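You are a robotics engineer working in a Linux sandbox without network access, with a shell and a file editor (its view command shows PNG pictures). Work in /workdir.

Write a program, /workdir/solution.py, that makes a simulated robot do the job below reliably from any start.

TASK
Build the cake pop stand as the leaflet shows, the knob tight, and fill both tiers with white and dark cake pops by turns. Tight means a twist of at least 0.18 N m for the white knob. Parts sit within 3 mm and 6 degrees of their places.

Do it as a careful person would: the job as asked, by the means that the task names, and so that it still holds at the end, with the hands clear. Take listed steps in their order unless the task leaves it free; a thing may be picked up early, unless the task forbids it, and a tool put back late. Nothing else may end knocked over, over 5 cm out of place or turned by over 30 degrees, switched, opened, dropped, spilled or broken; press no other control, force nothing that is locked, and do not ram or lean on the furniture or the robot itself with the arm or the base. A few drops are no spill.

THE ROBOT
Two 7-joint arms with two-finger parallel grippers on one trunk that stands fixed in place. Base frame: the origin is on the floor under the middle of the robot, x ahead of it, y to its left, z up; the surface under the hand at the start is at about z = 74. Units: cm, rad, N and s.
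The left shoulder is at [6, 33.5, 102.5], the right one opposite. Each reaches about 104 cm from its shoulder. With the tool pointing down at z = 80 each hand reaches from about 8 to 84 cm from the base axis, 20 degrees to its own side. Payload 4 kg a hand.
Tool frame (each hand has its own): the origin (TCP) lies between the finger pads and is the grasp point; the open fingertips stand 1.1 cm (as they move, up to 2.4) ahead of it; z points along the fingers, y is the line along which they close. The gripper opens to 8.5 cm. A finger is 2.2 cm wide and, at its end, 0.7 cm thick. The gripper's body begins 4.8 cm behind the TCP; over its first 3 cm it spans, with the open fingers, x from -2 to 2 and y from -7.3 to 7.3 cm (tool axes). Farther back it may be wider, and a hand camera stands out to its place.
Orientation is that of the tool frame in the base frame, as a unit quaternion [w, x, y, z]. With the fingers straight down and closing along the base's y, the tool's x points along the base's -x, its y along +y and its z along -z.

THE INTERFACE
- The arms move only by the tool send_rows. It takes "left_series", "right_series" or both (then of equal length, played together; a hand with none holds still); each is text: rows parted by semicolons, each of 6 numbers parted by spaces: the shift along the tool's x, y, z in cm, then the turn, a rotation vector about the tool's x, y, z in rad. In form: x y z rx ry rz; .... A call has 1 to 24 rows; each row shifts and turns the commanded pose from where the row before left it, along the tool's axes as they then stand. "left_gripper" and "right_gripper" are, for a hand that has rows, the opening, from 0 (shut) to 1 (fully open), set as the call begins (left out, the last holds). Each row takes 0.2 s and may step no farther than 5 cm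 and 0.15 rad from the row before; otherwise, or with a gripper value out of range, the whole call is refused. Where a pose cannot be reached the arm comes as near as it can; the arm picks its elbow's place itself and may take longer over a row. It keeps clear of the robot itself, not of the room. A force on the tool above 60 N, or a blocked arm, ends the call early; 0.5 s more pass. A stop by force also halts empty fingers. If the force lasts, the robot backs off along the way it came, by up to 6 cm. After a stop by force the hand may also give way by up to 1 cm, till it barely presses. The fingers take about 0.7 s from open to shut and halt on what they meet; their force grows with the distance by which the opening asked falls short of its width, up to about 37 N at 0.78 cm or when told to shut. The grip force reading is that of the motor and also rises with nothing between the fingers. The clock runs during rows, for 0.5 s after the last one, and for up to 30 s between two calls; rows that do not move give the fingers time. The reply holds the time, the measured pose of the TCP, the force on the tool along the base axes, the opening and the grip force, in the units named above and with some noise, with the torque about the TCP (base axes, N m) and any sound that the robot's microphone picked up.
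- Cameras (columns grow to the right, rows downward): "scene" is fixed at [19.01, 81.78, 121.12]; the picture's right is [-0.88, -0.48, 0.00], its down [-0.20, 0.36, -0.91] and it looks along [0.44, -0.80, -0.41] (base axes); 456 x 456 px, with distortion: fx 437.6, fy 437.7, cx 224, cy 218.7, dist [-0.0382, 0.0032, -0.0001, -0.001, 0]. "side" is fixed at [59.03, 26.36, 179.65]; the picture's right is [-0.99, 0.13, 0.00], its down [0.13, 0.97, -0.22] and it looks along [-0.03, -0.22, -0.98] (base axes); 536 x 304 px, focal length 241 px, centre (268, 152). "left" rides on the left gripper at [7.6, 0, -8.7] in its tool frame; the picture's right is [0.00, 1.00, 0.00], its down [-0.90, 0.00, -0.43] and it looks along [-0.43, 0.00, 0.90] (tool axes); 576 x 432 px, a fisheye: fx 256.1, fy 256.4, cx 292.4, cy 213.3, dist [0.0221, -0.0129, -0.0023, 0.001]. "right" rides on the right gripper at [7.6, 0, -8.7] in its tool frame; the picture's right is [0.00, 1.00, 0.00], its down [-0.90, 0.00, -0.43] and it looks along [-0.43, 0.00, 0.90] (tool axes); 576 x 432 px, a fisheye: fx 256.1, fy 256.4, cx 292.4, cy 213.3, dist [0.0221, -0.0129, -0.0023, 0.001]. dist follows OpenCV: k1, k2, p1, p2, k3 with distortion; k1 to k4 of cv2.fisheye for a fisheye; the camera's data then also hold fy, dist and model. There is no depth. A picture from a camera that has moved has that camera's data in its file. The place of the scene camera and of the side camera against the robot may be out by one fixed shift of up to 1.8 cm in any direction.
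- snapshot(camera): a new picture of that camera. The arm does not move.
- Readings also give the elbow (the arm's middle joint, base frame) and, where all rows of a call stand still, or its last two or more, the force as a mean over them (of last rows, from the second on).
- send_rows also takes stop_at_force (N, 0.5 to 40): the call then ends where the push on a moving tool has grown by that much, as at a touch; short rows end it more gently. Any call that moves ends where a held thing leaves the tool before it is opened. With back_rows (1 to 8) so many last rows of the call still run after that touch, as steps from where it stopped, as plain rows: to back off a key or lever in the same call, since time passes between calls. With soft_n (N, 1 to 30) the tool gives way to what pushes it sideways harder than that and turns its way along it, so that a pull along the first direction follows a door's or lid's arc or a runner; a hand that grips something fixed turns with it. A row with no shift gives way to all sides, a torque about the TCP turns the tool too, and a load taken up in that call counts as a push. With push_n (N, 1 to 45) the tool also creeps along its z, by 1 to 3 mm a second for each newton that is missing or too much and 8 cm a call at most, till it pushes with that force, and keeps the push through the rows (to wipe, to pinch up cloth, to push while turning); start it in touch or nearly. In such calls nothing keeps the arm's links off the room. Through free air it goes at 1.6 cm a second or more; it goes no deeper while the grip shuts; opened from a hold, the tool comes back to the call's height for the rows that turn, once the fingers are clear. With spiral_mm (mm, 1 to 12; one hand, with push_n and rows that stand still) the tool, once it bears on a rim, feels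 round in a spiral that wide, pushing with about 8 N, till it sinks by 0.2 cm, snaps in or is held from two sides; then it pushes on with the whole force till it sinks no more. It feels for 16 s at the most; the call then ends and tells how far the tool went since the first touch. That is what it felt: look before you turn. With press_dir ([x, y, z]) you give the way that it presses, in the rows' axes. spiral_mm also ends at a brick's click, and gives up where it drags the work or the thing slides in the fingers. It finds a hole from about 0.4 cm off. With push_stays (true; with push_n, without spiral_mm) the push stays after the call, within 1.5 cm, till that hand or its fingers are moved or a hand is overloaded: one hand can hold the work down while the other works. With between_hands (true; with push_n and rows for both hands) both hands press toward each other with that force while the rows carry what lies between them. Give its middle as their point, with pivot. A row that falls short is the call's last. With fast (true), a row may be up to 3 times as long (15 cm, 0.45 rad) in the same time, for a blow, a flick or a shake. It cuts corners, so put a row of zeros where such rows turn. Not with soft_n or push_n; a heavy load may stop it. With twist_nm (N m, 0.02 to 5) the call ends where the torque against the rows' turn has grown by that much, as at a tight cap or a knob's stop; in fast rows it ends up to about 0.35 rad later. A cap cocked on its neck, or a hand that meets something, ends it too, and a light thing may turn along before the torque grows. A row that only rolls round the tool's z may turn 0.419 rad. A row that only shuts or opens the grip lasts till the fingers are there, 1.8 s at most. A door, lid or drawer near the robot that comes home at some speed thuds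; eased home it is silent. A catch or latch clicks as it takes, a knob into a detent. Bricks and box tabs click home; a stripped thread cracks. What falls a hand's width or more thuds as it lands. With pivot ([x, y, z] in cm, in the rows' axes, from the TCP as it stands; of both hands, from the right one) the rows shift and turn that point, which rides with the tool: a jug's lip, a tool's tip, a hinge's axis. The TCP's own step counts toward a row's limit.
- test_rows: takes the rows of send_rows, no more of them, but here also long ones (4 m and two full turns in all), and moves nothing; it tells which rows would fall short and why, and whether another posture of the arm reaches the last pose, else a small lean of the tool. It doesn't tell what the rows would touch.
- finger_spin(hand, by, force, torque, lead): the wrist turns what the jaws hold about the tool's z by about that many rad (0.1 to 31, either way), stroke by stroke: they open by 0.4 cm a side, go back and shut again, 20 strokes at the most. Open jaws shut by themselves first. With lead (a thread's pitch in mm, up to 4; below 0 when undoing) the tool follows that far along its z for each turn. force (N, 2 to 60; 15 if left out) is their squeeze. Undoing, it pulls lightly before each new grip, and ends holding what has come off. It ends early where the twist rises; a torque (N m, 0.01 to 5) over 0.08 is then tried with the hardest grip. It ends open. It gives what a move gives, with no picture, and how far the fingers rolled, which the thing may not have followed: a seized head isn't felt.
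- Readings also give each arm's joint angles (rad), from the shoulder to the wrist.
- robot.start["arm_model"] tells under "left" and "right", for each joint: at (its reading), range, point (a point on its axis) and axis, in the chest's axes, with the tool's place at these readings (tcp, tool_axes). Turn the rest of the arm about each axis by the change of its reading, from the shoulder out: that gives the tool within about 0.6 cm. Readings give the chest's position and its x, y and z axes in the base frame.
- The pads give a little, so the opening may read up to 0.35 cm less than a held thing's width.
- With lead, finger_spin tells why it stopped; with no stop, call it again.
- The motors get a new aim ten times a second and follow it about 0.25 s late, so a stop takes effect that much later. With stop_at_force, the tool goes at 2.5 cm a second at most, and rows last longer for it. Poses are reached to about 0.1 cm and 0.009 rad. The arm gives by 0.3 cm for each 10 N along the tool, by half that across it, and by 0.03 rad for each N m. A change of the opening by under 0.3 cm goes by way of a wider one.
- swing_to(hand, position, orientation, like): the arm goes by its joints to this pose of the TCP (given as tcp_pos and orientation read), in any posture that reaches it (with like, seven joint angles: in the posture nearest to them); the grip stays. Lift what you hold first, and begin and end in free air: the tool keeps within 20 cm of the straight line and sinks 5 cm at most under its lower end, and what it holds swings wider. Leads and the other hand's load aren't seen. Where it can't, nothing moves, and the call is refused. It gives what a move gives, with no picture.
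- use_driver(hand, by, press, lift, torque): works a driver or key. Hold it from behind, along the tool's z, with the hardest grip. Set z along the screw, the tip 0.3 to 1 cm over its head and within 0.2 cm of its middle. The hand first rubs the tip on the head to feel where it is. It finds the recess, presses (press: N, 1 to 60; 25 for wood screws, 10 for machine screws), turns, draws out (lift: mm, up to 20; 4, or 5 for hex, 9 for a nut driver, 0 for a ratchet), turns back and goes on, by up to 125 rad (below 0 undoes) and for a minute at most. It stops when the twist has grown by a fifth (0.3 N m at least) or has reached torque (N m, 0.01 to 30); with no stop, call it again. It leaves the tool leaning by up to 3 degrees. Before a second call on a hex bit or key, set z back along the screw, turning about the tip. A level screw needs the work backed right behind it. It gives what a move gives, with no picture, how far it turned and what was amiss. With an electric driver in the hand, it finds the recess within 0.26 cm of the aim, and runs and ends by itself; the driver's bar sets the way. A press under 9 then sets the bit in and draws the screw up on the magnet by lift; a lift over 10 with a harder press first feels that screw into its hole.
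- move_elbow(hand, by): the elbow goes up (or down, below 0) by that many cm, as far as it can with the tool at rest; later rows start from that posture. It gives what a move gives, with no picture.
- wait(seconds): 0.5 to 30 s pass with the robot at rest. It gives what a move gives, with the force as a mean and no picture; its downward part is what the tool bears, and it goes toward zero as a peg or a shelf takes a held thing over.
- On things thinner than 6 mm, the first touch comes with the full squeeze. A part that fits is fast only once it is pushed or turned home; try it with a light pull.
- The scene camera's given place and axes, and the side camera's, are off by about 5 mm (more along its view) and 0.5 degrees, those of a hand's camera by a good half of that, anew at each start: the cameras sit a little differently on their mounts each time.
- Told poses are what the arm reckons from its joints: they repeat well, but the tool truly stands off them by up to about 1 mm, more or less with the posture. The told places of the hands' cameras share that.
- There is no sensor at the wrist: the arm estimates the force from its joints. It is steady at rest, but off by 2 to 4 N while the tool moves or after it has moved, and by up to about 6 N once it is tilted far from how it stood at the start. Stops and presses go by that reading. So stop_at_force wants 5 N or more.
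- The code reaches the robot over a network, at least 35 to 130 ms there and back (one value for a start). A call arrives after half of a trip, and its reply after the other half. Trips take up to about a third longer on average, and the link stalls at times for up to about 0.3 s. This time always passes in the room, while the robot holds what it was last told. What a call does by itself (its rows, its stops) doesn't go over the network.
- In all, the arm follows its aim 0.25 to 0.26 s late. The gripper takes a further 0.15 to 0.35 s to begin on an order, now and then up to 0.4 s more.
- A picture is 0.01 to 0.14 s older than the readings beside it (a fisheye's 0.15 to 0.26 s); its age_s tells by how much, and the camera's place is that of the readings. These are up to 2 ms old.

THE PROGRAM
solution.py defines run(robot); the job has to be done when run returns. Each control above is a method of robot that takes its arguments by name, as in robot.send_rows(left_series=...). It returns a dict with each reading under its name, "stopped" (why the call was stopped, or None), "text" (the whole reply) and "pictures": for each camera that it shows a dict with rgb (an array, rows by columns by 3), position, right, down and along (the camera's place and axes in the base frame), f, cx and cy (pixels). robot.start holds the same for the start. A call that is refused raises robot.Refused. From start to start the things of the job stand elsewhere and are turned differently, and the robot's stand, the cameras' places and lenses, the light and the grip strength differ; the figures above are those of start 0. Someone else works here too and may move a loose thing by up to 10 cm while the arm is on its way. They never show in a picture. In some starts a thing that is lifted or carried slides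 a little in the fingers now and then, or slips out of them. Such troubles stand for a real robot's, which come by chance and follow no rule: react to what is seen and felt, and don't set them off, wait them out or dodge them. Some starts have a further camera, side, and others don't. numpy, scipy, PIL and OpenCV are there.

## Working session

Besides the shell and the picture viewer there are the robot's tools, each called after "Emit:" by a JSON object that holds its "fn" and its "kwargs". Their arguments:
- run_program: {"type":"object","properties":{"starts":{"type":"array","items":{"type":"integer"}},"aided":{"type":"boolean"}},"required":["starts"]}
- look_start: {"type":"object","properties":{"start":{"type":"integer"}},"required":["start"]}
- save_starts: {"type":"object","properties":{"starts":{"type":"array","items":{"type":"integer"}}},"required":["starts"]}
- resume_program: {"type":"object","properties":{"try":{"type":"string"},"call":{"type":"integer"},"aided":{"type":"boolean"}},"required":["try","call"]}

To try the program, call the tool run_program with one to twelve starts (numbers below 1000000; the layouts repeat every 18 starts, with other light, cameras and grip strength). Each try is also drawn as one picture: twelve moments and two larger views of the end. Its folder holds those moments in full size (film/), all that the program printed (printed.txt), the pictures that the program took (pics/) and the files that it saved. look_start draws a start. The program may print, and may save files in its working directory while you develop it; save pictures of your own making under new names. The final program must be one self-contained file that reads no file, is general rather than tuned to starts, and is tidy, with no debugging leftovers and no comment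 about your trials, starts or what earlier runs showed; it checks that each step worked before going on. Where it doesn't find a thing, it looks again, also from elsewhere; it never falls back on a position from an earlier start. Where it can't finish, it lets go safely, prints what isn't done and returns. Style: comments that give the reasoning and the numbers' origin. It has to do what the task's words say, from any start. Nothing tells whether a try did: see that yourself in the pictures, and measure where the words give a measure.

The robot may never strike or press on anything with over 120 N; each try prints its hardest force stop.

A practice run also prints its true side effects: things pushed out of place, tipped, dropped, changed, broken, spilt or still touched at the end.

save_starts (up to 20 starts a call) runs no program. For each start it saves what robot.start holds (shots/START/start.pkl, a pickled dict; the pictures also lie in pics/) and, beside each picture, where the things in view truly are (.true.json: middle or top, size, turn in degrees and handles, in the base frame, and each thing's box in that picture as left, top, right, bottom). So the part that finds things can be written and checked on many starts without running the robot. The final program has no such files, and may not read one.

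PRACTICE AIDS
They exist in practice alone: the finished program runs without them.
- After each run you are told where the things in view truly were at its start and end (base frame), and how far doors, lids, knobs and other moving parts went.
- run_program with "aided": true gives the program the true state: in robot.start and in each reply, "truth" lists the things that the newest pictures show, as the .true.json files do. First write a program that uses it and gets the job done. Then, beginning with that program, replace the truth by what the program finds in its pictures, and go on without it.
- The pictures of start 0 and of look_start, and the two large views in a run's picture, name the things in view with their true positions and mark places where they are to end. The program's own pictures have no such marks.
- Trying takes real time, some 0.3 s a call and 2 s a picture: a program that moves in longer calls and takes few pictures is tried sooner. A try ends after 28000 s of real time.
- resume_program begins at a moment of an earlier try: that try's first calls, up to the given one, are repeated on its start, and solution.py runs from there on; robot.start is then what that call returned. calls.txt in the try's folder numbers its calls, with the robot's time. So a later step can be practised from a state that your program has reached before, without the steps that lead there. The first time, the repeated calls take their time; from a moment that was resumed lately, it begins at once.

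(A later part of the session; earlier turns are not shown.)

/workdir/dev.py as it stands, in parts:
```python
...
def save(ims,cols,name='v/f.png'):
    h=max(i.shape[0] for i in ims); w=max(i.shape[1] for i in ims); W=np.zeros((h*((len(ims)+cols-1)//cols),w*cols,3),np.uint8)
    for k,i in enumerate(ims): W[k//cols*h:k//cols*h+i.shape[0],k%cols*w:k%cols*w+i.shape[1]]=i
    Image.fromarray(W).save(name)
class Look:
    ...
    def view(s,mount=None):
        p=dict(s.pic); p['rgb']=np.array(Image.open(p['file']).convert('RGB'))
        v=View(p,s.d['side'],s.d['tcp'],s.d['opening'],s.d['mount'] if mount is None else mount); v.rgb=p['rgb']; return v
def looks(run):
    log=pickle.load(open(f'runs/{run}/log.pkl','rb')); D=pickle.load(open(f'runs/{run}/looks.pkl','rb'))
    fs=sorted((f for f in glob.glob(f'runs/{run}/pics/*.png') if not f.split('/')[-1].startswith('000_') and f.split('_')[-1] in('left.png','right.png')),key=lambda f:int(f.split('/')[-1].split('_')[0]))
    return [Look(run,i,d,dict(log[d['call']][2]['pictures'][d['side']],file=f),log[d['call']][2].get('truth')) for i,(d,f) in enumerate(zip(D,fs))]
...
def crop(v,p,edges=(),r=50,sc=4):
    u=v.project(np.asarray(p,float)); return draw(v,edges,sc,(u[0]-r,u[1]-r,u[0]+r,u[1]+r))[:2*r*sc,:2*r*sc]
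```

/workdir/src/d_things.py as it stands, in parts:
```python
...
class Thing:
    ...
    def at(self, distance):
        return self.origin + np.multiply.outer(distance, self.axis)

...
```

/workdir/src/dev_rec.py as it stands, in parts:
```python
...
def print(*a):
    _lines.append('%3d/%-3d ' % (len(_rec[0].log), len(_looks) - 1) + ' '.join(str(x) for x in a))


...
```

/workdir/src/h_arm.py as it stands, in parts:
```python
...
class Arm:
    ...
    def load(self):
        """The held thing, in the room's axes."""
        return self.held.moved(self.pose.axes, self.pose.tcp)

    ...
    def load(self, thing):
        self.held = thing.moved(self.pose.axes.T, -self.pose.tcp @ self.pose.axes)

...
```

```bash
cd /workdir; python3 - <<'E'
import pickle,time
for n in (61,62,65):
    L=pickle.load(open(f'runs/015_start{n}/log.pkl','rb')); w=[l[2]['wall'] for l in L[1:] if isinstance(l[2],dict)]
    print(n,time.strftime('%H:%M',time.gmtime(w[0])),time.strftime('%H:%M',time.gmtime(w[-1])))
E
head -150 runs/015_start61/dev.txt | cut -c1-170
```

```text
61 15:23 16:22
62 15:22 16:17
65 15:22 15:50
 38/13     on rod column [ 0.18  0.06  0.81  0.   -0.    0.  ] 264 0.16
 38/13     survey [63.42 21.22 -0.15] 45 [] tie col col kno whi:b whi:b whi:b whi:b whi dar dar:b dar dar:b dar:b
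 38/13  column [51.9 44.8 78. ] -> [63.4 21.2 80.8] left pitch 30 yaw 0 style 0 cost 1.0
 42/14     resight column [-0.06 -0.04 -0.  ] 67 0.88
 45/15     resight column [-0.02  0.05 -0.  ] 67 0.91
 48/15     opening 2.92
 52/16     held column [-0.06 -0.01  0.    0.  ] [0.05 0.06 0.01 0.02] 42 0.86 -0.15
 52/16     slab [ 0.    0.17 -0.  ] 113 0.90
 54/17     held column [ 0. -0.  0.  0.] [0.05 0.06 0.01 0.02] 42 0.93 -0.09
 54/17     slab [-0.01 -0.02  0.  ] 114 0.89
 56/17     entry 1.13 False [ 0.7 -1.   2.1]
 57/17     sink 0.06 False [-0.2  0.1  0.8]
 60/18     resight column [-0.11 -0.03  0.  ] 67 0.84
 60/18  tier [67.4 49.3 78.9] -> [63.4 21.4 85.2] left pitch 0 yaw 0 style 1 cost 1.0
 64/19     resight tier [-0.06 -0.03 -0.02] 102 0.76
 67/20     resight tier [-0.03 -0.   -0.01] 85 0.66
 70/20     opening 2.75
 73/21     held tier [-0.    0.11  0.   -0.01] [0.03 0.04 0.01 0.01] 88 0.63 -0.19
 73/21     slid? [-0.06  0.19  0.02 -0.01] [0.03 0.04 0.01 0.01] 88 0.76 0.02
 73/21     slab [ 0.07 -0.05  0.  ] 63 1.00
 75/22     held tier [-0.01  0.   -0.   -0.01] [0.03 0.04 0.01 0.01] 89 0.74 0.02
 75/22     slid? [-0.01  0.    0.   -0.01] [0.03 0.04 0.01 0.01] 89 0.74 0.03
 75/22     slab [ 0.01 -0.02 -0.  ] 63 1.00
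 77/22     entry 0.28 True [ 1.6  0.9 -1. ]
 78/22     spiral 6.85 stopped in row 4 (left hand): it sank and bears again, or is held from two sides; the commanded pose is now the measured one [0.5 0.5 0.4]
 79/22     sink -0.13 False [ 0.7  0.2 -0.8]
 82/23     resight tier [-0.07  0.08 -0.  ] 98 0.60
 82/23  collar [55.1 38.6 75.2] -> [63.5 21.3 86.4] left pitch 0 yaw 0 style 1 cost 2.4
 85/24     resight collar [-0.04 -0.02  0.  ] 42 0.88
 88/25     resight collar [-0.04  0.   -0.  ] 42 0.86
 91/25     opening 2.19
 95/26     held collar [-0.  0. -0. -0.] [0.06 0.09 0.01 0.02] 28 0.61 -0.03
 95/26     slid? [-0.12 -0.11  0.18  0.  ] [0.13 0.17 0.05 0.02] 28 0.86 0.08
 98/27     held collar [-0.02 -0.02 -0.    0.  ] [0.06 0.09 0.01 0.02] 28 0.86 0.33
 98/27     slab [-0.08  0.1   0.01] 76 0.96
100/28     held collar [ 0.01 -0.01  0.    0.  ] [0.06 0.09 0.01 0.02] 28 0.86 0.26
100/28     slab [0.01 0.   0.  ] 73 0.93
102/28     entry 1.00 False [0.7 1.6 2.3]
103/28     sink 0.14 False [1.1 0.6 6.1]
106/29     resight collar [ 0.11 -0.2   0.  ] 42 0.69
106/29  knob [75.5 44.3 77.4] -> [46. 12. 77.] left pitch -15 yaw -0 style 1 cost 2.2
110/30     resight knob [ 0.04  0.01 -0.  ] 33 0.52
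113/31     resight knob [ 0.01  0.01 -0.  ] 46 0.78
116/31     opening 2.89
120/32     held knob [ 0.03  0.01  0.   -0.  ] [0.07 0.08 0.01 0.02] 30 0.68 -0.01
120/32     slid? [ 0.14 -0.12 -0.01  0.  ] [0.12 0.15 0.02 0.02] 29 0.73 -0.22
124/33     resight knob [ 0.02 -0.    0.  ] 33 0.61
124/33  knob [46. 12. 77.] -> [63.4 21.4 89.4] left pitch 0 yaw 0 style 0 cost 0.8
128/34     resight knob [-0.07 -0.22  0.  ] 47 0.74
131/35     resight knob [-0.03  0.02  0.  ] 47 0.73
134/35     opening 2.83
136/35  Trouble: there is no free way for the right hand.
164/47     survey [63.55 21.34 -0.15] 43 ['column', 'tier', 'collar'] whi:b whi:b whi:b whi:b whi dar dar dar:b dar:b dar:b
171/47     press [ 0.11  0.24 -0.08] [-6.  -5.6 24.8]
173/48     held knob [-0.02  0.02 -0.   -0.  ] [0.07 0.08 0.01 0.02] 28 0.87 -0.17
173/48     slab [ 0.2   0.09 -0.01] 82 0.94
175/49     held knob [-0.    0.01 -0.   -0.  ] [0.06 0.08 0.01 0.02] 28 0.86 -0.07
175/49     slab [-0.01 -0.01 -0.  ] 83 0.92
177/49     entry 0.43 False [2.9 0.6 1.3]
178/49     turned 0.49 [-3.9  2.5  6.7]
179/49     pulled 0.48 False [-2.5  1.1 -5.4]
183/50     resight knob [-0.18 -0.1   0.  ] 47 0.59
186/51     resight knob [0.32 0.09 0.  ] 46 0.80
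189/52     resight knob [ 0.01 -0.03  0.  ] 47 0.82
192/52     spin None 14.4 [0.16 0.13 0.03] 2.316
193/52     spin None 26.4 [ 0.21  0.22 -0.34] 1.824
194/52     spin the twist at the wrist rose to the torque asked for 37.7 [ 0.16  0.24 -0.5 ] 0.798
196/52     twist None -0.07 0.05
197/52     spin the twist at the wrist rose to the torque asked for 38.5 [ 0.39  0.35 -0.4 ] 1.922
199/52     twist None -0.16 0.16
200/52     spin the twist at the wrist rose to the torque asked for 38.5 [ 0.43  0.15 -0.31] 2.52
202/52     twist None -0.27 0.09
203/52     spin the twist at the wrist rose to the torque asked for 47.9 [ 0.13  0.14 -0.18] 0.143
205/52     twist stopped in row 7 (left hand): the torque grew by the amount asked; the commanded pose is now the measured one 0.03 -0.12
208/52  dark [67.4  6.1 84. ] -> [67.  23.6 90.7] left pitch -15 yaw -0 style 0 cost 0.2
215/53     resight dark [ 0.07 -0.01  0.  ] 48 0.77
218/54     resight dark [-0.08  0.1   0.  ] 48 0.66
221/54     opening 3.08
225/55     held dark [ 0.03  0.05 -0.    0.  ] [0.07 0.08 0.01 0.02] 27 0.56 -0.29
225/55     slid? [-0.12  0.22  0.    0.  ] [0.11 0.15 0.01 0.02] 28 0.68 -0.28
225/55     stick 1.80 [-0.    0.01] [0.   0.01] 19 1.00 0.31 turned 1.2
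225/55     slab [-0.06 -0.01  0.02] 66 1.00
227/56     held dark [-0.02  0.02  0.    0.  ] [0.06 0.08 0.01 0.02] 28 0.79 -0.19
227/56     slid? [ 0.04 -0.06 -0.    0.  ] [0.11 0.15 0.01 0.02] 28 0.86 -0.31
227/56     stick 1.70 [-0.   -0.01] [0.01 0.01] 19 0.84 0.16 turned 0.8
227/56     hole [-0.09 -0.1 ] 9 1.00 -0.18
229/56     sink -0.24 True [1.1 0.6 0.9]
232/57     resight dark [0.17 0.19 0.  ] 48 0.69
232/57  white [60.5  2.7 84. ] -> [65.9 18.2 90.7] left pitch 0 yaw 0 style 0 cost 0.1
235/58     resight white [0.   0.02 0.  ] 48 0.84
238/59     resight white [-0.04 -0.17  0.  ] 48 0.73
241/59     opening 3.16
244/60     held white [ 0.14  0.05 -0.    0.  ] [0.06 0.08 0.01 0.02] 28 0.61 0.02
244/60     slid? [-0.38  0.3  -0.    0.  ] [0.11 0.14 0.01 0.02] 28 0.89 -0.13
244/60     stick 1.90 [-0.02  0.01] [0.01 0.01] 19 0.84 0.35 turned 1.7
244/60     slab [ 0.05 -0.18 -0.  ] 81 0.98
246/61     held white [-0.01  0.01  0.    0.  ] [0.06 0.08 0.01 0.02] 29 0.93 -0.12
246/61     stick 1.87 [ 0.   -0.01] [0.01 0.  ] 20 0.90 0.40 turned 0.1
246/61     hole [-0.16  0.07] 9 1.00 -0.25
248/61     sink -0.28 True [0.4 0.9 1.6]
251/62     resight white [ 0.02 -0.16  0.  ] 48 0.81
251/62  white [67.5 -0.8 84. ] -> [61.5 24.4 90.7] left pitch -15 yaw -0 style 0 cost 0.2
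254/63     resight white [0.01 0.01 0.  ] 48 1.00
257/64     resight white [-0.07  0.06  0.  ] 48 0.94
260/64     opening 3.16
263/65     held white [ 0.18 -0.01 -0.    0.  ] [0.06 0.08 0.01 0.02] 27 0.81 0.54
263/65     stick 1.75 [-0.01  0.01] [0.   0.01] 20 1.00 -0.06 turned 0.4
263/65     slab [-0.01  0.08  0.  ] 66 1.00
265/66     held white [ 0.04 -0.04  0.    0.  ] [0.06 0.08 0.01 0.02] 27 0.84 0.43
265/66     stick 1.43 [-0.   -0.01] [0.01 0.01] 20 0.95 -0.01 turned 1.0
265/66     hole [-0.09 -0.01] 10 1.00 0.07
267/66     sink 0.13 True [1.8 1.2 1.4]
270/67     resight white [ 0.37 -0.02  0.  ] 48 0.90
270/67  dark [74.2  2.7 84. ] -> [60.5 19.1 90.7] left pitch -15 yaw -0 style 0 cost 0.5
273/68     resight dark [-0.02 -0.01  0.  ] 48 0.81
276/69     resight dark [-0.09 -0.02  0.  ] 48 0.69
279/69     opening 3.16
282/70     held dark [-0.01  0.03 -0.    0.  ] [0.06 0.08 0.01 0.02] 28 0.96 -0.24
282/70     stick 1.44 [-0.01  0.01] [0.   0.01] 19 0.89 0.11 turned 1.6
282/70     slab [-0.04  0.1   0.  ] 51 1.00
284/71     held dark [-0.02  0.02  0.    0.  ] [0.06 0.08 0.01 0.02] 28 0.89 -0.19
284/71     stick 1.15 [-0.01  0.  ] [0.   0.01] 19 0.68 0.13 turned 0.1
284/71     hole [-0.02  0.01] 9 0.78 -0.06
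286/71     sink -0.05 True [ 2.  -0.2  0.5]
289/72     resight dark [0.43 0.01 0.  ] 48 0.85
289/72  white [67.3 -8.  84. ] -> [70.8 24.3 84.2] left pitch 15 yaw -20 style 0 cost 1.3
292/73     resight white [-0.01 -0.08  0.  ] 48 0.76
295/74     resight white [ 0.  -0.1  0. ] 48 0.70
298/74     opening 2.92
302/75     held white [ 0.16  0.02 -0.    0.  ] [0.06 0.09 0.01 0.02] 24 0.46 0.25
302/75     slid? [ 0.31 -0.28 -0.    0.  ] [0.1  0.13 0.01 0.02] 24 0.87 0.40
302/75     stick 1.86 [-0. -0.] [0.01 0.01] 20 0.90 0.30 turned 2.9
302/75     slab [-0.11 -0.03 -0.  ] 80 0.80
304/76     held white [ 0.03  0.02 -0.    0.  ] [0.06 0.08 0.01 0.02] 24 0.78 -0.00
304/76     slid? [ 0.02  0.03 -0.    0.  ] [0.1  0.13 0.01 0.02] 24 0.78 0.02
304/76     stick 1.70 [0.01 0.  ] [0.01 0.01] 20 1.00 0.39 turned 1.5
304/76     hole [ 0.13 -0.07] 12 0.67 0.02
306/76     sink 0.19 True [ 0.9 -0.1  1. ]
309/77     resight white [ 0.21 -0.42  0.  ] 48 0.94
309/77  dark [ 67.2 -15.   84. ] -> [69.6 16.6 84.2] left pitch 15 yaw 20 style 0 cost 1.9
313/78     resight dark [-0.08 -0.07  0.  ] 48 0.81
316/79     resight dark [0.22 0.02 0.  ] 48 0.92
319/79     opening 2.92
323/80     held dark [ 0.09  0.   -0.    0.  ] [0.06 0.08 0.01 0.02] 25 0.86 0.21
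323/80     stick 1.91 [-0. -0.] [0.01 0.  ] 20 1.00 0.37 turned 0.6
323/80     slab [ 0.14 -0.11 -0.  ] 64 0.91
325/81     held dark [-0.    0.02 -0.    0.  ] [0.06 0.08 0.01 0.02] 25 0.80 -0.20
325/81     stick 1.76 [0.01 0.01] [0.01 0.01] 20 0.95 0.33 turned 0.3
325/81     hole [-0.03 -0.04] 9 1.00 -0.21
327/81     sink 0.03 True [2.9 1.7 1.1]
```

```bash
cd /workdir; sed -n '151,262p' runs/015_start61/dev.txt | grep -v "slab\| hole" | cut -c1-170
```

```text
330/82     resight dark [ 0.42 -0.06  0.  ] 48 0.66
330/82  dark [ 46.7 -12.6  75.6] -> [64.8 28.9 84.2] left pitch 66 yaw -20 style 1 cost 5.1
334/83     resight dark [ 0.03 -0.11  0.  ] 48 0.88
334/83     lying stick 0.80 was 0.91 turned 2.3 [-0.01 -0.01 -0.04]
337/84     resight dark [ 0.04 -0.05  0.  ] 48 0.90
337/84     lying stick 0.80 was 0.91 turned 2.3 [-0.01 -0.01 -0.04]
340/84     opening 2.97
344/85     held dark [-0.   -0.05 -0.    0.  ] [0.06 0.08 0.01 0.02] 26 0.77 0.36
344/85     slid? [ 0.07 -0.15 -0.    0.  ] [0.11 0.14 0.01 0.02] 26 0.85 0.16
344/85     stick 1.91 [-0.01 -0.01] [0.01 0.  ] 20 0.70 0.13 turned 1.7
346/86     held dark [0.01 0.01 0.   0.  ] [0.06 0.08 0.01 0.02] 26 0.68 -0.06
346/86     slid? [-0.01  0.04  0.    0.  ] [0.11 0.15 0.01 0.02] 26 0.68 -0.03
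346/86     stick 1.89 [-0.   -0.01] [0.01 0.  ] 20 0.80 0.10 turned 0.6
348/86     sink -0.01 True [-1.  -1.1  1.7]
351/87     resight dark [-0.04 -0.15  0.  ] 48 0.77
351/87  white [51.8 -2.6 75.6] -> [62.4 13.8 84.2] left pitch 54 yaw 0 style 1 cost 3.4
355/88     resight white [ 0.06 -0.02  0.  ] 48 0.64
355/88     lying stick 0.86 was 0.90 turned 0.0 [ 0.  0. -0.]
358/89     resight white [-0.03 -0.04  0.  ] 48 0.76
358/89     lying stick 0.86 was 0.91 turned 0.0 [ 0.  0. -0.]
361/89     opening 3.13
365/90     held white [-0.   -0.02 -0.    0.  ] [0.07 0.08 0.01 0.02] 27 0.55 0.13
365/90     slid? [0.02 0.03 0.   0.  ] [0.12 0.16 0.01 0.02] 28 0.63 -0.03
365/90     stick 1.91 [-0.   -0.01] [0.01 0.01] 20 0.70 -0.01 turned 1.6
367/91     held white [0.07 0.   0.   0.  ] [0.06 0.08 0.01 0.02] 28 0.63 0.12
367/91     slid? [ 0.23 -0.25 -0.    0.  ] [0.11 0.15 0.01 0.02] 27 0.74 -0.03
367/91     stick 1.91 [0.01 0.01] [0.01 0.01] 20 0.85 0.22 turned 0.8
369/91     sink 1.86 True [1.6 0.5 0.6]
370/92     stick 1.91 [ 0. -0.] [0.01 0.01] 20 0.80 0.04 turned 0.5
370/92     missed by [-0.07 -0.17  0.  ]
373/92     sink 2.01 True [2.8 0.8 0.9]
374/93     stick 1.91 [-0.01 -0.01] [0.01 0.01] 20 0.75 -0.10 turned 0.8
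374/93     missed by [-0.08  0.02  0.  ]
377/93     sink 1.98 True [2.  1.6 0.5]
378/94     stick 1.91 [-0.01 -0.01] [0.01 0.  ] 20 0.85 -0.05 turned 1.0
378/94     missed by [-0.07 -0.06  0.  ]
381/94     sink 1.99 True [ 2.   1.1 -0.6]
382/95     stick 1.91 [-0.01 -0.01] [0.01 0.01] 20 0.90 -0.03 turned 1.2
382/95     missed by [-0.07 -0.03  0.  ]
411/107    survey [63.68 21.4  -0.14] 44 ['column', 'tier', 'collar', 'knob'] whi:b whi:f whi:t whi:t dar dar:t dar:f dar:t
415/108    held white [ 0.02 -0.01 -0.    0.  ] [0.06 0.08 0.01 0.02] 28 0.77 0.12
415/108    slid? [ 0.07 -0.12 -0.    0.  ] [0.11 0.14 0.01 0.02] 28 0.84 0.14
415/108    stick 1.91 [-0.   -0.01] [0.01 0.01] 20 0.75 0.26 turned 1.0
417/109    held white [ 0.01 -0.   -0.    0.  ] [0.06 0.08 0.01 0.02] 28 0.63 0.08
417/109    slid? [ 0.09 -0.14 -0.    0.  ] [0.12 0.15 0.01 0.02] 27 0.76 0.18
417/109    stick 1.90 [0.   0.01] [0.01 0.01] 20 0.75 0.21 turned 1.2
419/109    sink -0.01 True [-1.3 -0.5  1.4]
422/110    resight white [-0.1   0.09  0.  ] 48 0.83
422/110 dark [83.8  2.8 75.6] -> [ 54.3 -24.   75.6] right pitch -112 yaw 0 style 3 cost 6.3
428/111    resight dark [-0.14  0.03  0.  ] 48 0.96
428/111    lying stick 0.86 was 0.45 turned 7.0 [ 0.03 -0.02 -0.12]
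431/112    resight dark [-0.01 -0.07  0.  ] 48 0.98
431/112    lying stick 0.63 was 0.67 turned 0.0 [-0. -0. -0.]
434/112    opening 0.43
437/113    held dark [-0.   -0.05  0.    0.  ] [0.03 0.09 0.01 0.02] 48 0.98 0.45
441/114    resight dark [ 0.02 -0.34  0.  ] 48 0.94
441/114    lying stick 0.87 was 0.91 turned 0.3 [-0.  0. -0.]
441/114 dark [ 54.4 -24.4  75.6] -> [64.7 29.  84.2] left pitch 42 yaw 0 style 1 cost 3.0
446/115    resight dark [ 0.03 -0.01  0.  ] 48 0.88
446/115    lying stick 0.78 was 0.90 turned 0.3 [-0.  0. -0.]
449/116    resight dark [-0.03 -0.02  0.  ] 48 0.85
449/116    lying stick 0.86 was 0.90 turned 0.3 [-0.  0. -0.]
452/116    opening 3.16
455/116 Trouble: the dark cake pop has left the left hand.
485/128    survey [63.65 21.37 -0.14] 42 ['column', 'tier', 'collar', 'knob'] whi:f whi:b whi:f whi dar dar:f dar:t dar:t dar
485/128 white [84.2 27.3 91.1] -> [65.8 18.1 90.7] left pitch -15 yaw -0 style 0 cost 0.5
489/129    resight white [0.19 0.45 0.  ] 48 0.38
490/129 Trouble: the white cake pop is not where it was.
519/141    survey [63.65 21.36 -0.14] 43 ['column', 'tier', 'collar', 'knob'] whi:b whi:f whi:f whi dar dar:f dar:t dar:t
519/141 white [84.2 27.3 91.1] -> [65.9 18.2 90.7] left pitch -15 yaw -0 style 0 cost 0.7
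523/142    resight white [-0.09  0.17  0.  ] 48 0.20
524/142 Trouble: the white cake pop is not where it was.
553/154    survey [63.65 21.39 -0.14] 41 ['column', 'tier', 'collar', 'knob'] whi:f whi:b whi:f whi whi:t dar dar:f dar:t dar:t dar
553/154 white [84.1 27.3 91.2] -> [61.5 24.7 90.7] left pitch 15 yaw 0 style 0 cost 0.6
558/155    resight white [-0.1   0.41  0.  ] 48 0.18
559/155 Trouble: the white cake pop is not where it was.
589/167    survey [63.65 21.38 -0.14] 42 ['column', 'tier', 'collar', 'knob'] whi:f whi:b whi:f whi:t whi dar dar:f dar:t dar:t dar
589/167 white [84.2 27.4 91.1] -> [65.8 18.1 90.7] left pitch 0 yaw 20 style 0 cost 1.0
593/168    resight white [ 0.46 -0.03  0.  ] 48 0.13
594/168 Trouble: the white cake pop is not where it was.
623/180    survey [63.66 21.38 -0.14] 42 ['column', 'tier', 'collar', 'knob'] whi:f whi:b whi:f whi dar dar:f dar:t dar:t dar:f
623/180 white [84.2 27.3 91.1] -> [65.8 18.1 90.7] left pitch 15 yaw 0 style 0 cost 1.1
628/181    resight white [-0.29  0.26  0.  ] 48 0.10
629/181 Trouble: the white cake pop is not where it was.
659/193    survey [63.65 21.39 -0.14] 42 ['column', 'tier', 'collar', 'knob'] whi:f whi:b whi:f whi whi:t dar dar:f dar:t dar:t dar
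659/193 white [84.2 27.3 91.1] -> [65.8 18.2 90.7] left pitch 0 yaw 20 style 0 cost 1.2
663/194    resight white [ 0.09 -0.14  0.  ] 48 0.01
664/194 Trouble: the white cake pop is not where it was.
693/206    survey [63.66 21.37 -0.14] 43 ['column', 'tier', 'collar', 'knob'] whi:f whi:b whi:f whi:t whi dar dar:f dar:t dar:t
693/206 white [84.2 27.3 91.1] -> [65.9 18.2 90.7] left pitch -15 yaw -0 style 0 cost 1.3
697/207    resight white [ 0.3  -0.44  0.  ] 48 0.32
698/207 Trouble: the white cake pop is not where it was.
727/219    survey [63.66 21.38 -0.14] 42 ['column', 'tier', 'collar', 'knob'] whi:b whi:f whi:f whi:t whi dar dar:f dar:t dar:t
727/219 white [84.2 27.3 91.1] -> [65.8 18.1 90.7] left pitch -15 yaw -0 style 0 cost 1.5
731/220    resight white [-0.47 -0.29  0.  ] 48 0.24
732/220 Trouble: the white cake pop is not where it was.
761/232    survey [63.67 21.39 -0.14] 42 ['column', 'tier', 'collar', 'knob'] whi:f whi:b whi:f whi dar dar:f dar:t dar:t dar
761/232 white [84.2 27.3 91.2] -> [65.9 18.2 90.7] left pitch 15 yaw 20 style 0 cost 1.6
765/233    resight white [-0.21  0.07  0.  ] 48 0.09
766/233 Trouble: the white cake pop is not where it was.
795/245    survey [63.65 21.37 -0.14] 42 ['column', 'tier', 'collar', 'knob'] whi:f whi:b whi:f whi:t whi dar dar:f dar:t dar:t
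795/245 white [84.2 27.3 91.1] -> [65.8 18.1 90.7] left pitch 15 yaw 0 style 0 cost 1.7
800/246    resight white [0.08 0.15 0.  ] 48 0.21
801/246 Trouble: the white cake pop is not where it was.
831/258    survey [63.67 21.38 -0.15] 43 ['column', 'tier', 'collar', 'knob'] whi:f whi:b whi:f whi dar dar:f dar:t dar:t dar
```

```bash
cd /workdir; grep -n "Trouble\|->\|survey\|spin\|twist\|sink\|entry\|spiral\|pulled\|turned 0\.[0-9][0-9]\|press\|missed" runs/015_start62/dev.txt | cut -d: -f2- | head -70 | cut -c1-170; echo; grep "Trouble\|->\|survey\|spin\|twist\|sink\|entry\|spiral\|pulled\|turned 0\.[0-9][0-9]\|press" runs/015_start65/dev.txt | head -34| cut -c1-170
```

```text
 38/13     survey [62.4  21.64 -0.03] 45 [] tie col col kno whi:b whi:b whi:b whi whi dar:b dar:b dar:b dar:b dar:b
 38/13  column [73.8 45.2 78.4] -> [62.4 21.6 80.8] left pitch 30 yaw 0 style 0 cost 1.0
 44/14  Trouble: the white column is not where it was.
 74/26     survey [62.38 21.65 -0.03] 45 [] tie col col kno whi:b whi:b whi:b whi whi dar:b dar:b dar:b dar:b dar:b
 74/26  column [71.3 49.  78.4] -> [62.4 21.6 80.8] left pitch -30 yaw -0 style 0 cost 1.3
 92/30     entry 1.15 False [-0.4 -1.3 -0.4]
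 93/30     sink 0.09 False [ 0.1 -2.4  0.8]
 96/31  tier [63.7 51.1 78.7] -> [62.4 21.6 85.2] left pitch 0 yaw 0 style 1 cost 1.0
113/35     entry 1.09 False [-0.4 -1.1 -0.6]
114/35     sink 5.54 True [-0.8 -1.4  0.5]
115/35  Trouble: the upper tier does not go down the rod.
142/47     survey [62.47 21.64 -0.03] 45 ['column'] col kno whi:b whi:b whi:b whi whi dar:b dar:b dar:b dar:b dar:b
149/49     entry 0.11 True [-0.6 -0.6  0.4]
150/49     spiral 6.82 stopped in row 4 (left hand): it sank and bears again, or is held from two sides; the commanded pose is now the measured one [-0.5 -3.2 -0.1]
151/49     sink -0.10 False [-1.  -2.6 -1.3]
154/50  collar [67.9 42.  75.6] -> [62.5 21.7 86.4] left pitch 0 yaw 0 style 1 cost 2.6
170/54     entry 1.06 False [-0.1 -2.   1.3]
171/54     sink -0.03 False [-0.3 -1.3  0.8]
174/55  knob [74.  36.6 77.4] -> [62.2 21.6 89.4] left pitch 0 yaw 0 style 1 cost 1.7
191/57     press [ 0.15  0.23 -0.06] [-6.3 -5.8 23.9]
197/59     entry 0.38 False [ 2.6 -1.4  1.7]
198/59     turned 0.44 [-4.1 -0.3  7.7]
199/59     pulled 0.44 False [-2.6 -0.4 -5.9]
212/62     spin None 14.4 [ 0.15 -0.02  0.11] 2.337
213/62     spin None 26.4 [0.24 0.12 0.04] 1.824
214/62     spin the twist at the wrist rose to the torque asked for 37.7 [0.24 0.12 0.  ] 0.021
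216/62     twist stopped in row 2 (left hand): the torque grew by the amount asked; the commanded pose is now the measured one 0.17 -0.14
219/62  dark [67.4  6.1 84. ] -> [65.2 24.3 90.7] left pitch -15 yaw -0 style 0 cost 0.2
238/66     sink 1.73 True [-0.2 -0.4 -0.9]
239/67     missed by [-0.09 -0.1   0.  ]
242/67     sink 0.21 True [-0.8 -0.3 -1. ]
245/68  white [60.1 -4.6 84. ] -> [65.1 18.9 90.7] left pitch -15 yaw -0 style 0 cost 0.2
262/72     sink 0.05 True [ 0.1 -2.2  0.2]
265/73  white [67.4 -0.8 84. ] -> [59.8 24.6 90.7] left pitch -15 yaw -0 style 0 cost 0.3
281/77     sink -0.01 True [-0.3 -0.8 -1.3]
284/78  dark [ 60.2 -11.4  84. ] -> [59.6 19.1 90.7] left pitch -15 yaw -0 style 0 cost 0.2
301/82     sink 1.76 True [-0.8 -0.4  0. ]
302/83     missed by [ 0.1  -0.06  0.  ]
305/83     sink 0.21 True [-1.7 -1.2  1.7]
308/84  white [67.3 -8.1 84. ] -> [69.2 25.4 84.2] left pitch 15 yaw -20 style 0 cost 1.0
327/89     sink 0.29 True [-0.8  0.  -0.6]
330/90  dark [74.3  2.6 84. ] -> [69.  17.7 84.2] left pitch 15 yaw 20 style 0 cost 1.7
348/94     sink 0.03 False [-2.2 -0.9  7. ]
351/95  dark [ 67.2 -15.   84. ] -> [62.6 29.4 84.2] left pitch 30 yaw 0 style 0 cost 0.8
369/99     sink 0.02 True [-1.3 -2.2  1.1]
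372/100 white [50.6  6.4 75.6] -> [62.1 14.1 84.2] left pitch 54 yaw 0 style 1 cost 3.4
390/104    sink 0.08 True [0.1 0.5 1.2]
393/105 dark [74.2 -4.4 84. ] -> [55.5 18.  84.2] right pitch -15 yaw -0 style 0 cost 0.4
416/111    sink -0.59 False [1.8 1.3 5.6]
418/112 Trouble: the stick does not go into the hole in the foot.
446/124    survey [62.66 19.71  0.13] 49 ['column', 'tier', 'collar', 'knob'] whi:f whi:t whi whi:f whi:t dar:f dar:t dar:t dar:f
454/126    sink -0.65 False [ 1.8 -0.9  5. ]
456/127 Trouble: the stick does not go into the hole in the foot.
484/139    survey [62.64 19.69  0.12] 50 ['column', 'tier', 'collar', 'knob'] whi:f whi whi:t whi:f whi:t dar:f dar:t dar:t dar:f
495/142    sink -0.79 False [ 1.3 -0.3  2.7]
497/143 Trouble: the stick does not go into the hole in the foot.
525/155    survey [62.64 19.71  0.13] 48 ['column', 'tier', 'collar', 'knob'] whi:f whi whi:t whi:f whi:t dar:f dar:t dar:t dar:f
525/155 Trouble: there is no place for the dark cake pop.
552/167    survey [62.65 19.7   0.12] 49 ['column', 'tier', 'collar', 'knob'] whi:f whi whi:t whi:t whi:f dar:f dar:t dar:t
552/167 Trouble: there is no place for the dark cake pop.
579/179    survey [62.65 19.7   0.12] 48 ['column', 'tier', 'collar', 'knob'] whi:f whi whi:t whi:t whi:f dar:f dar:t dar:t dar:f
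579/179 Trouble: there is no place for the dark cake pop.
606/191    survey [62.68 19.72  0.13] 48 ['column', 'tier', 'collar', 'knob'] whi:f whi whi:t whi:t whi:f dar:f dar:t dar:t dar:f
606/191 Trouble: there is no place for the dark cake pop.
633/203    survey [62.64 19.71  0.12] 48 ['column', 'tier', 'collar', 'knob'] whi:f whi whi:t whi:f whi:t dar:f dar:t dar:t dar:f
633/203 Trouble: there is no place for the dark cake pop.
660/215    survey [62.65 19.72  0.13] 50 ['column', 'tier', 'collar', 'knob'] whi:f whi whi:t whi:t whi:f dar:f dar:t dar:t dar:f
660/215 Trouble: there is no place for the dark cake pop.
687/227    survey [62.65 19.7   0.12] 49 ['column', 'tier', 'collar', 'knob'] whi:f whi whi:t whi:t whi:f dar:f dar:t dar:t dar:f
687/227 Trouble: there is no place for the dark cake pop.

 38/13     survey [62.63 11.33 -0.09] 45 [] tie col col kno whi:b whi:b whi whi whi:b dar:b dar:b dar:b dar:b dar
 38/13  column [61.  29.2 78.4] -> [62.6 11.3 80.8] left pitch 30 yaw 0 style 0 cost 1.2
 56/17     entry 0.98 False [ 0.8 -0.7  1.6]
 57/17     sink 0.01 False [-0.9  0.   4.9]
 60/18  tier [66.2 40.1 78.8] -> [62.5 11.2 85.2] left pitch 0 yaw 0 style 1 cost 1.0
 76/22     entry 1.10 False [-0.7  0.2 -0.6]
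 77/22     sink -0.06 False [-0.9 -1.3 -0.8]
 80/23  collar [66.9 30.3 75.6] -> [62.4 11.2 86.4] left pitch 0 yaw 0 style 1 cost 2.6
 98/28     entry 0.92 False [-2.6  0.9  4.4]
 99/28     sink 0.01 False [-2.5  2.   5.2]
102/29  knob [72.7 31.2 77.4] -> [62.4 11.  89.4] left pitch 0 yaw 0 style 0 cost 0.9
119/31     press [ 0.04  0.02 -0.1 ] [-7.8 -6.2 25.8]
125/33     entry 0.21 False [0.9 0.5 4.5]
126/33     spiral 0.76 None [ 7.8 -2.4  5. ]
127/33     turned 0.87 [-3.3 -1.3  5.3]
128/33     pulled 0.85 False [-0.6 -3.2 -4.9]
141/36     spin None 14.4 [0.18 0.13 0.07] 2.187
142/36     spin None 26.4 [ 0.15  0.16 -0.09] 1.681
143/36     spin it turns too hard, or the strokes slip, at about 0.27 N m 37.7 [ 0.14  0.11 -0.26] 0.717
145/36     twist None -0.02 0.11
146/36     spin it turns too hard, or the strokes slip, at about 0.21 N m 43.2 [ 0.13  0.19 -0.31] 0.698
148/36     twist None -0.02 0.18
149/36     spin None 53.5 [ 0.22  0.2  -0.33] 1.841
151/36     twist None 0.05 0.23
152/36     spin None 65.5 [ 0.12  0.12 -0.55] 1.618
154/36     twist None -0.03 0.11
155/36     spin None 76.0 [ 0.12  0.44 -0.44] 2.848
157/36     twist None 0.08 -0.05
160/36  Trouble: the knob does not get tight.
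163/36  Trouble: the left arm fell short.
164/36  Trouble: the left arm fell short.
165/36  Trouble: the left arm fell short.
166/36  Trouble: the left arm fell short.
167/36  Trouble: the left arm fell short.
```

View /workdir/runs/015_start62/film.png

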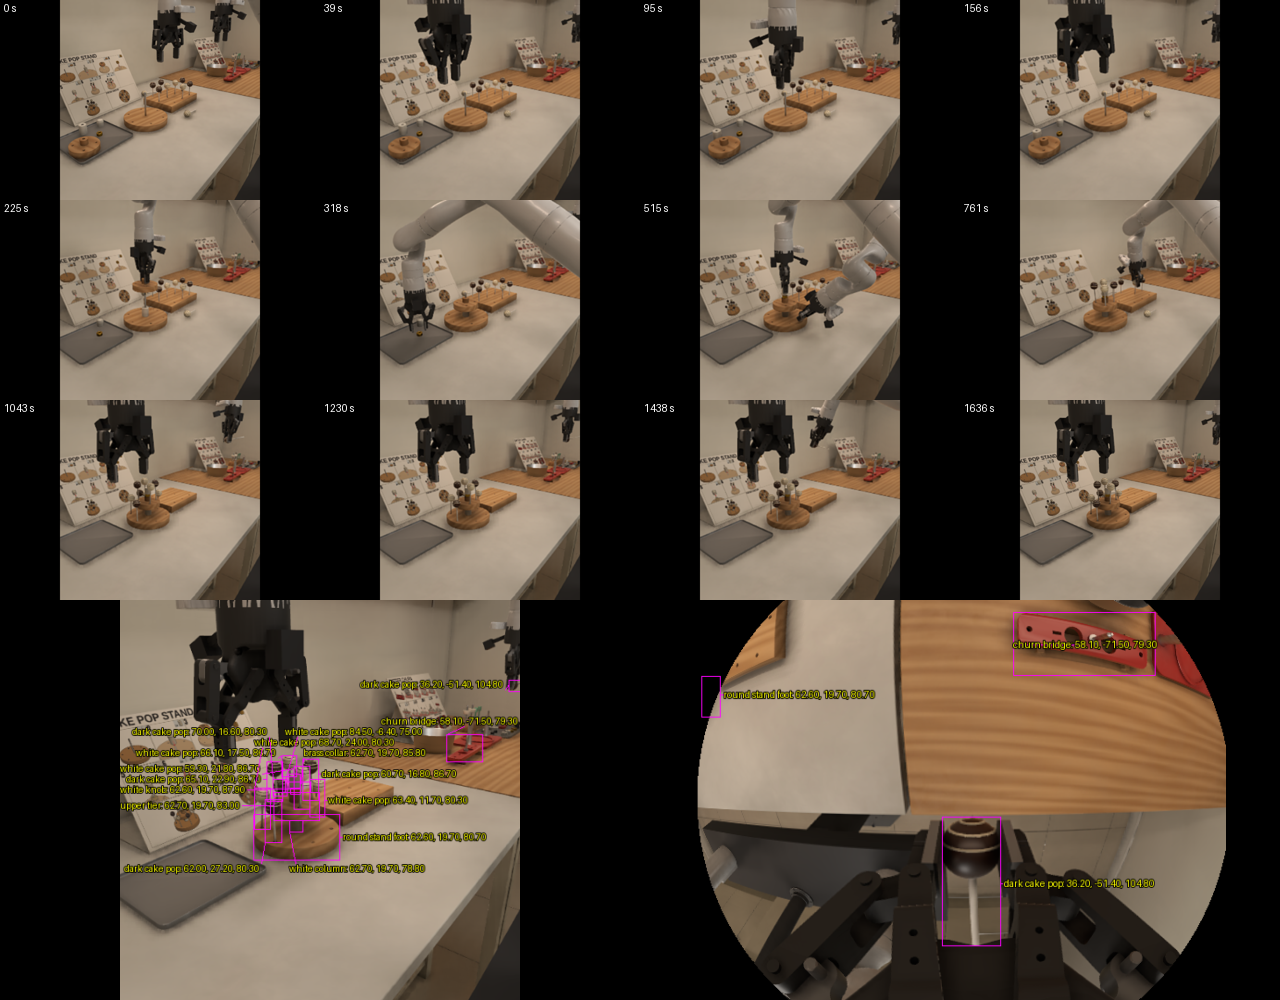

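```bash
cd /workdir; sed -n '/^393\/105/,/^446/p' runs/015_start62/dev.txt | cut -c1-150; cat > t_log.py <<'E'
import pickle,sys,numpy as np
np.set_printoptions(precision=2,suppress=True,linewidth=200)
run,a,b=sys.argv[1],int(sys.argv[2]),int(sys.argv[3]); L=pickle.load(open(f'runs/{run}/log.pkl','rb'))
for i in range(a,min(b+1,len(L))):
    n,k,r=L[i]
    if isinstance(r,str): print(i,n,'REFUSED',r[:150]); continue
    if n=='snapshot': print(i,'snap'); continue
    h=k.get('hand') or ('left' if 'left_series' in k else 'right'); rows=k.get(h+'_series','').count(';')+1
    o={x:(np.round(v,2) if not isinstance(v,(str,bool)) else v) for x,v in k.items() if 'series' not in x and x not in('hand','orientation','like','press_dir','pivot')}
    print(i,'%.0f'%r['t'],n[:4],h[0],rows,' '.join(f'{x[:6]}={v}' for x,v in o.items()),np.array(r[h+'_tcp_pos']),'F',np.array(r[h+'_wrist_force']),'M',np.array(r[h+'_moment']),'w%.2f'%r[h+'_grip_width'],(np.array(r[h+'_joint angles']) if 'j' in sys.argv else ''),(r['stopped'] or '')[:70])
E
python3 t_log.py 015_start62 404 418
```

```text
393/105    resight white [0.04 0.17 0.  ] 48 0.76
393/105 dark [74.2 -4.4 84. ] -> [55.5 18.  84.2] right pitch -15 yaw -0 style 0 cost 0.4
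398/106    resight dark [-0.02  0.05  0.  ] 48 0.67
401/107    resight dark [0.   0.06 0.  ] 48 0.56
404/107    opening 3.07
407/108    held dark [-0.08 -0.01  0.    0.  ] [0.06 0.08 0.01 0.02] 27 0.96 -0.08
407/108    stick 1.65 [0. 0.] [0.01 0.01] 20 0.45 0.01 turned 30.2
410/109    held dark [-0.07 -0.    0.    0.  ] [0.06 0.09 0.01 0.02] 29 0.55 -0.16
410/109    slid? [-0.23  0.33  0.    0.  ] [0.11 0.15 0.01 0.02] 29 0.86 -0.47
410/109    stick 1.01 [-0.  0.] [0.01 0.01] 20 0.45 -0.09 turned 33.8
412/110    held dark [-0.11 -0.01 -0.    0.  ] [0.06 0.08 0.01 0.02] 30 0.51 -0.25
412/110    slid? [-0.31  0.27 -0.    0.  ] [0.12 0.16 0.01 0.02] 30 0.52 0.10
412/110    stick 0.04 [-0.  0.] [0.04 0.04] 19 0.02 -0.01 turned 2.1
412/110    slab [ 0.14 -0.59  0.05] 47 0.97
414/111    held dark [-0.02  0.02  0.    0.  ] [0.06 0.08 0.01 0.02] 30 0.57 -0.25
414/111    slid? [-0.19  0.24  0.    0.  ] [0.12 0.16 0.01 0.02] 30 0.72 0.06
414/111    stick 0.03 [0. 0.] [0.04 0.04] 20 0.00 0.00 turned 2.8
414/111    hole [-0.03 -0.01] 10 0.03 0.01
416/111    sink -0.59 False [1.8 1.3 5.6]
418/112 Trouble: the stick does not go into the hole in the foot.
446/124    survey [62.66 19.71  0.13] 49 ['column', 'tier', 'collar', 'knob'] whi:f whi:t whi whi:f whi:t dar:f dar:t dar:t dar:f
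404 930 send r 9  [73.86 -4.46 90.09] F [ 1.6  0.1 -1.1] M [ 0.06  0.09 -0.06] w3.07  
405 936 send r 23  [55.24 17.84 89.39] F [0.6 0.3 0.1] M [-0.24 -0.09  0.03] w3.07  
406 snap
407 942 send r 24  [54.95 17.85 96.1 ] F [ 1.1 -0.4  0.5] M [-0.04  0.13 -0.02] w3.07  
408 944 send r 9  [55.15 17.91 89.17] F [1.3 0.6 1.5] M [-0.22  0.2   0.22] w3.12  
409 snap
410 949 send r 21  [55.24 17.39 89.42] F [ 1.2 -1.5 -0.1] M [0.11 0.06 0.36] w3.12  
411 snap
412 951 send r 6  [55.61 15.55 88.39] F [1.1 1.8 2.2] M [-0.02  0.17  0.48] w3.12  
413 snap
414 953 send r 4  [55.4  16.2  88.29] F [ 2.6 -2.   0. ] M [0.25 0.18 0.27] w3.12  
415 956 send r 11 stop_a=9.0 [55.31 16.39 85.27] F [1.8 1.3 5.6] M [ 0.16 -0.13  0.62] w3.12  
416 snap
417 958 send r 8  [55.44 16.21 88.41] F [ 1.  -1.3 -1.6] M [ 0.22 -0.03  0.08] w3.12  
418 963 send r 24  [ 46.8  -18.23 108.1 ] F [1.6 1.2 1. ] M [-0.25  0.28  0.08] w3.12  
```

```bash
cd /workdir; cat > t_close.py <<'E'
from dev import *
L=looks('015_start62'); M=looks('015_start61')
ims=[]
for l in (L[108],L[109],L[110],M[91],M[92],M[95]):
    v=l.view(); ld=l.arm.load
    ims.append(crop(v,ld.at(5),[ld.at(np.linspace(2,9.45,8))],r=70,sc=3))
save(ims,3)
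E
python3 t_close.py
```

```text
(no output)
```

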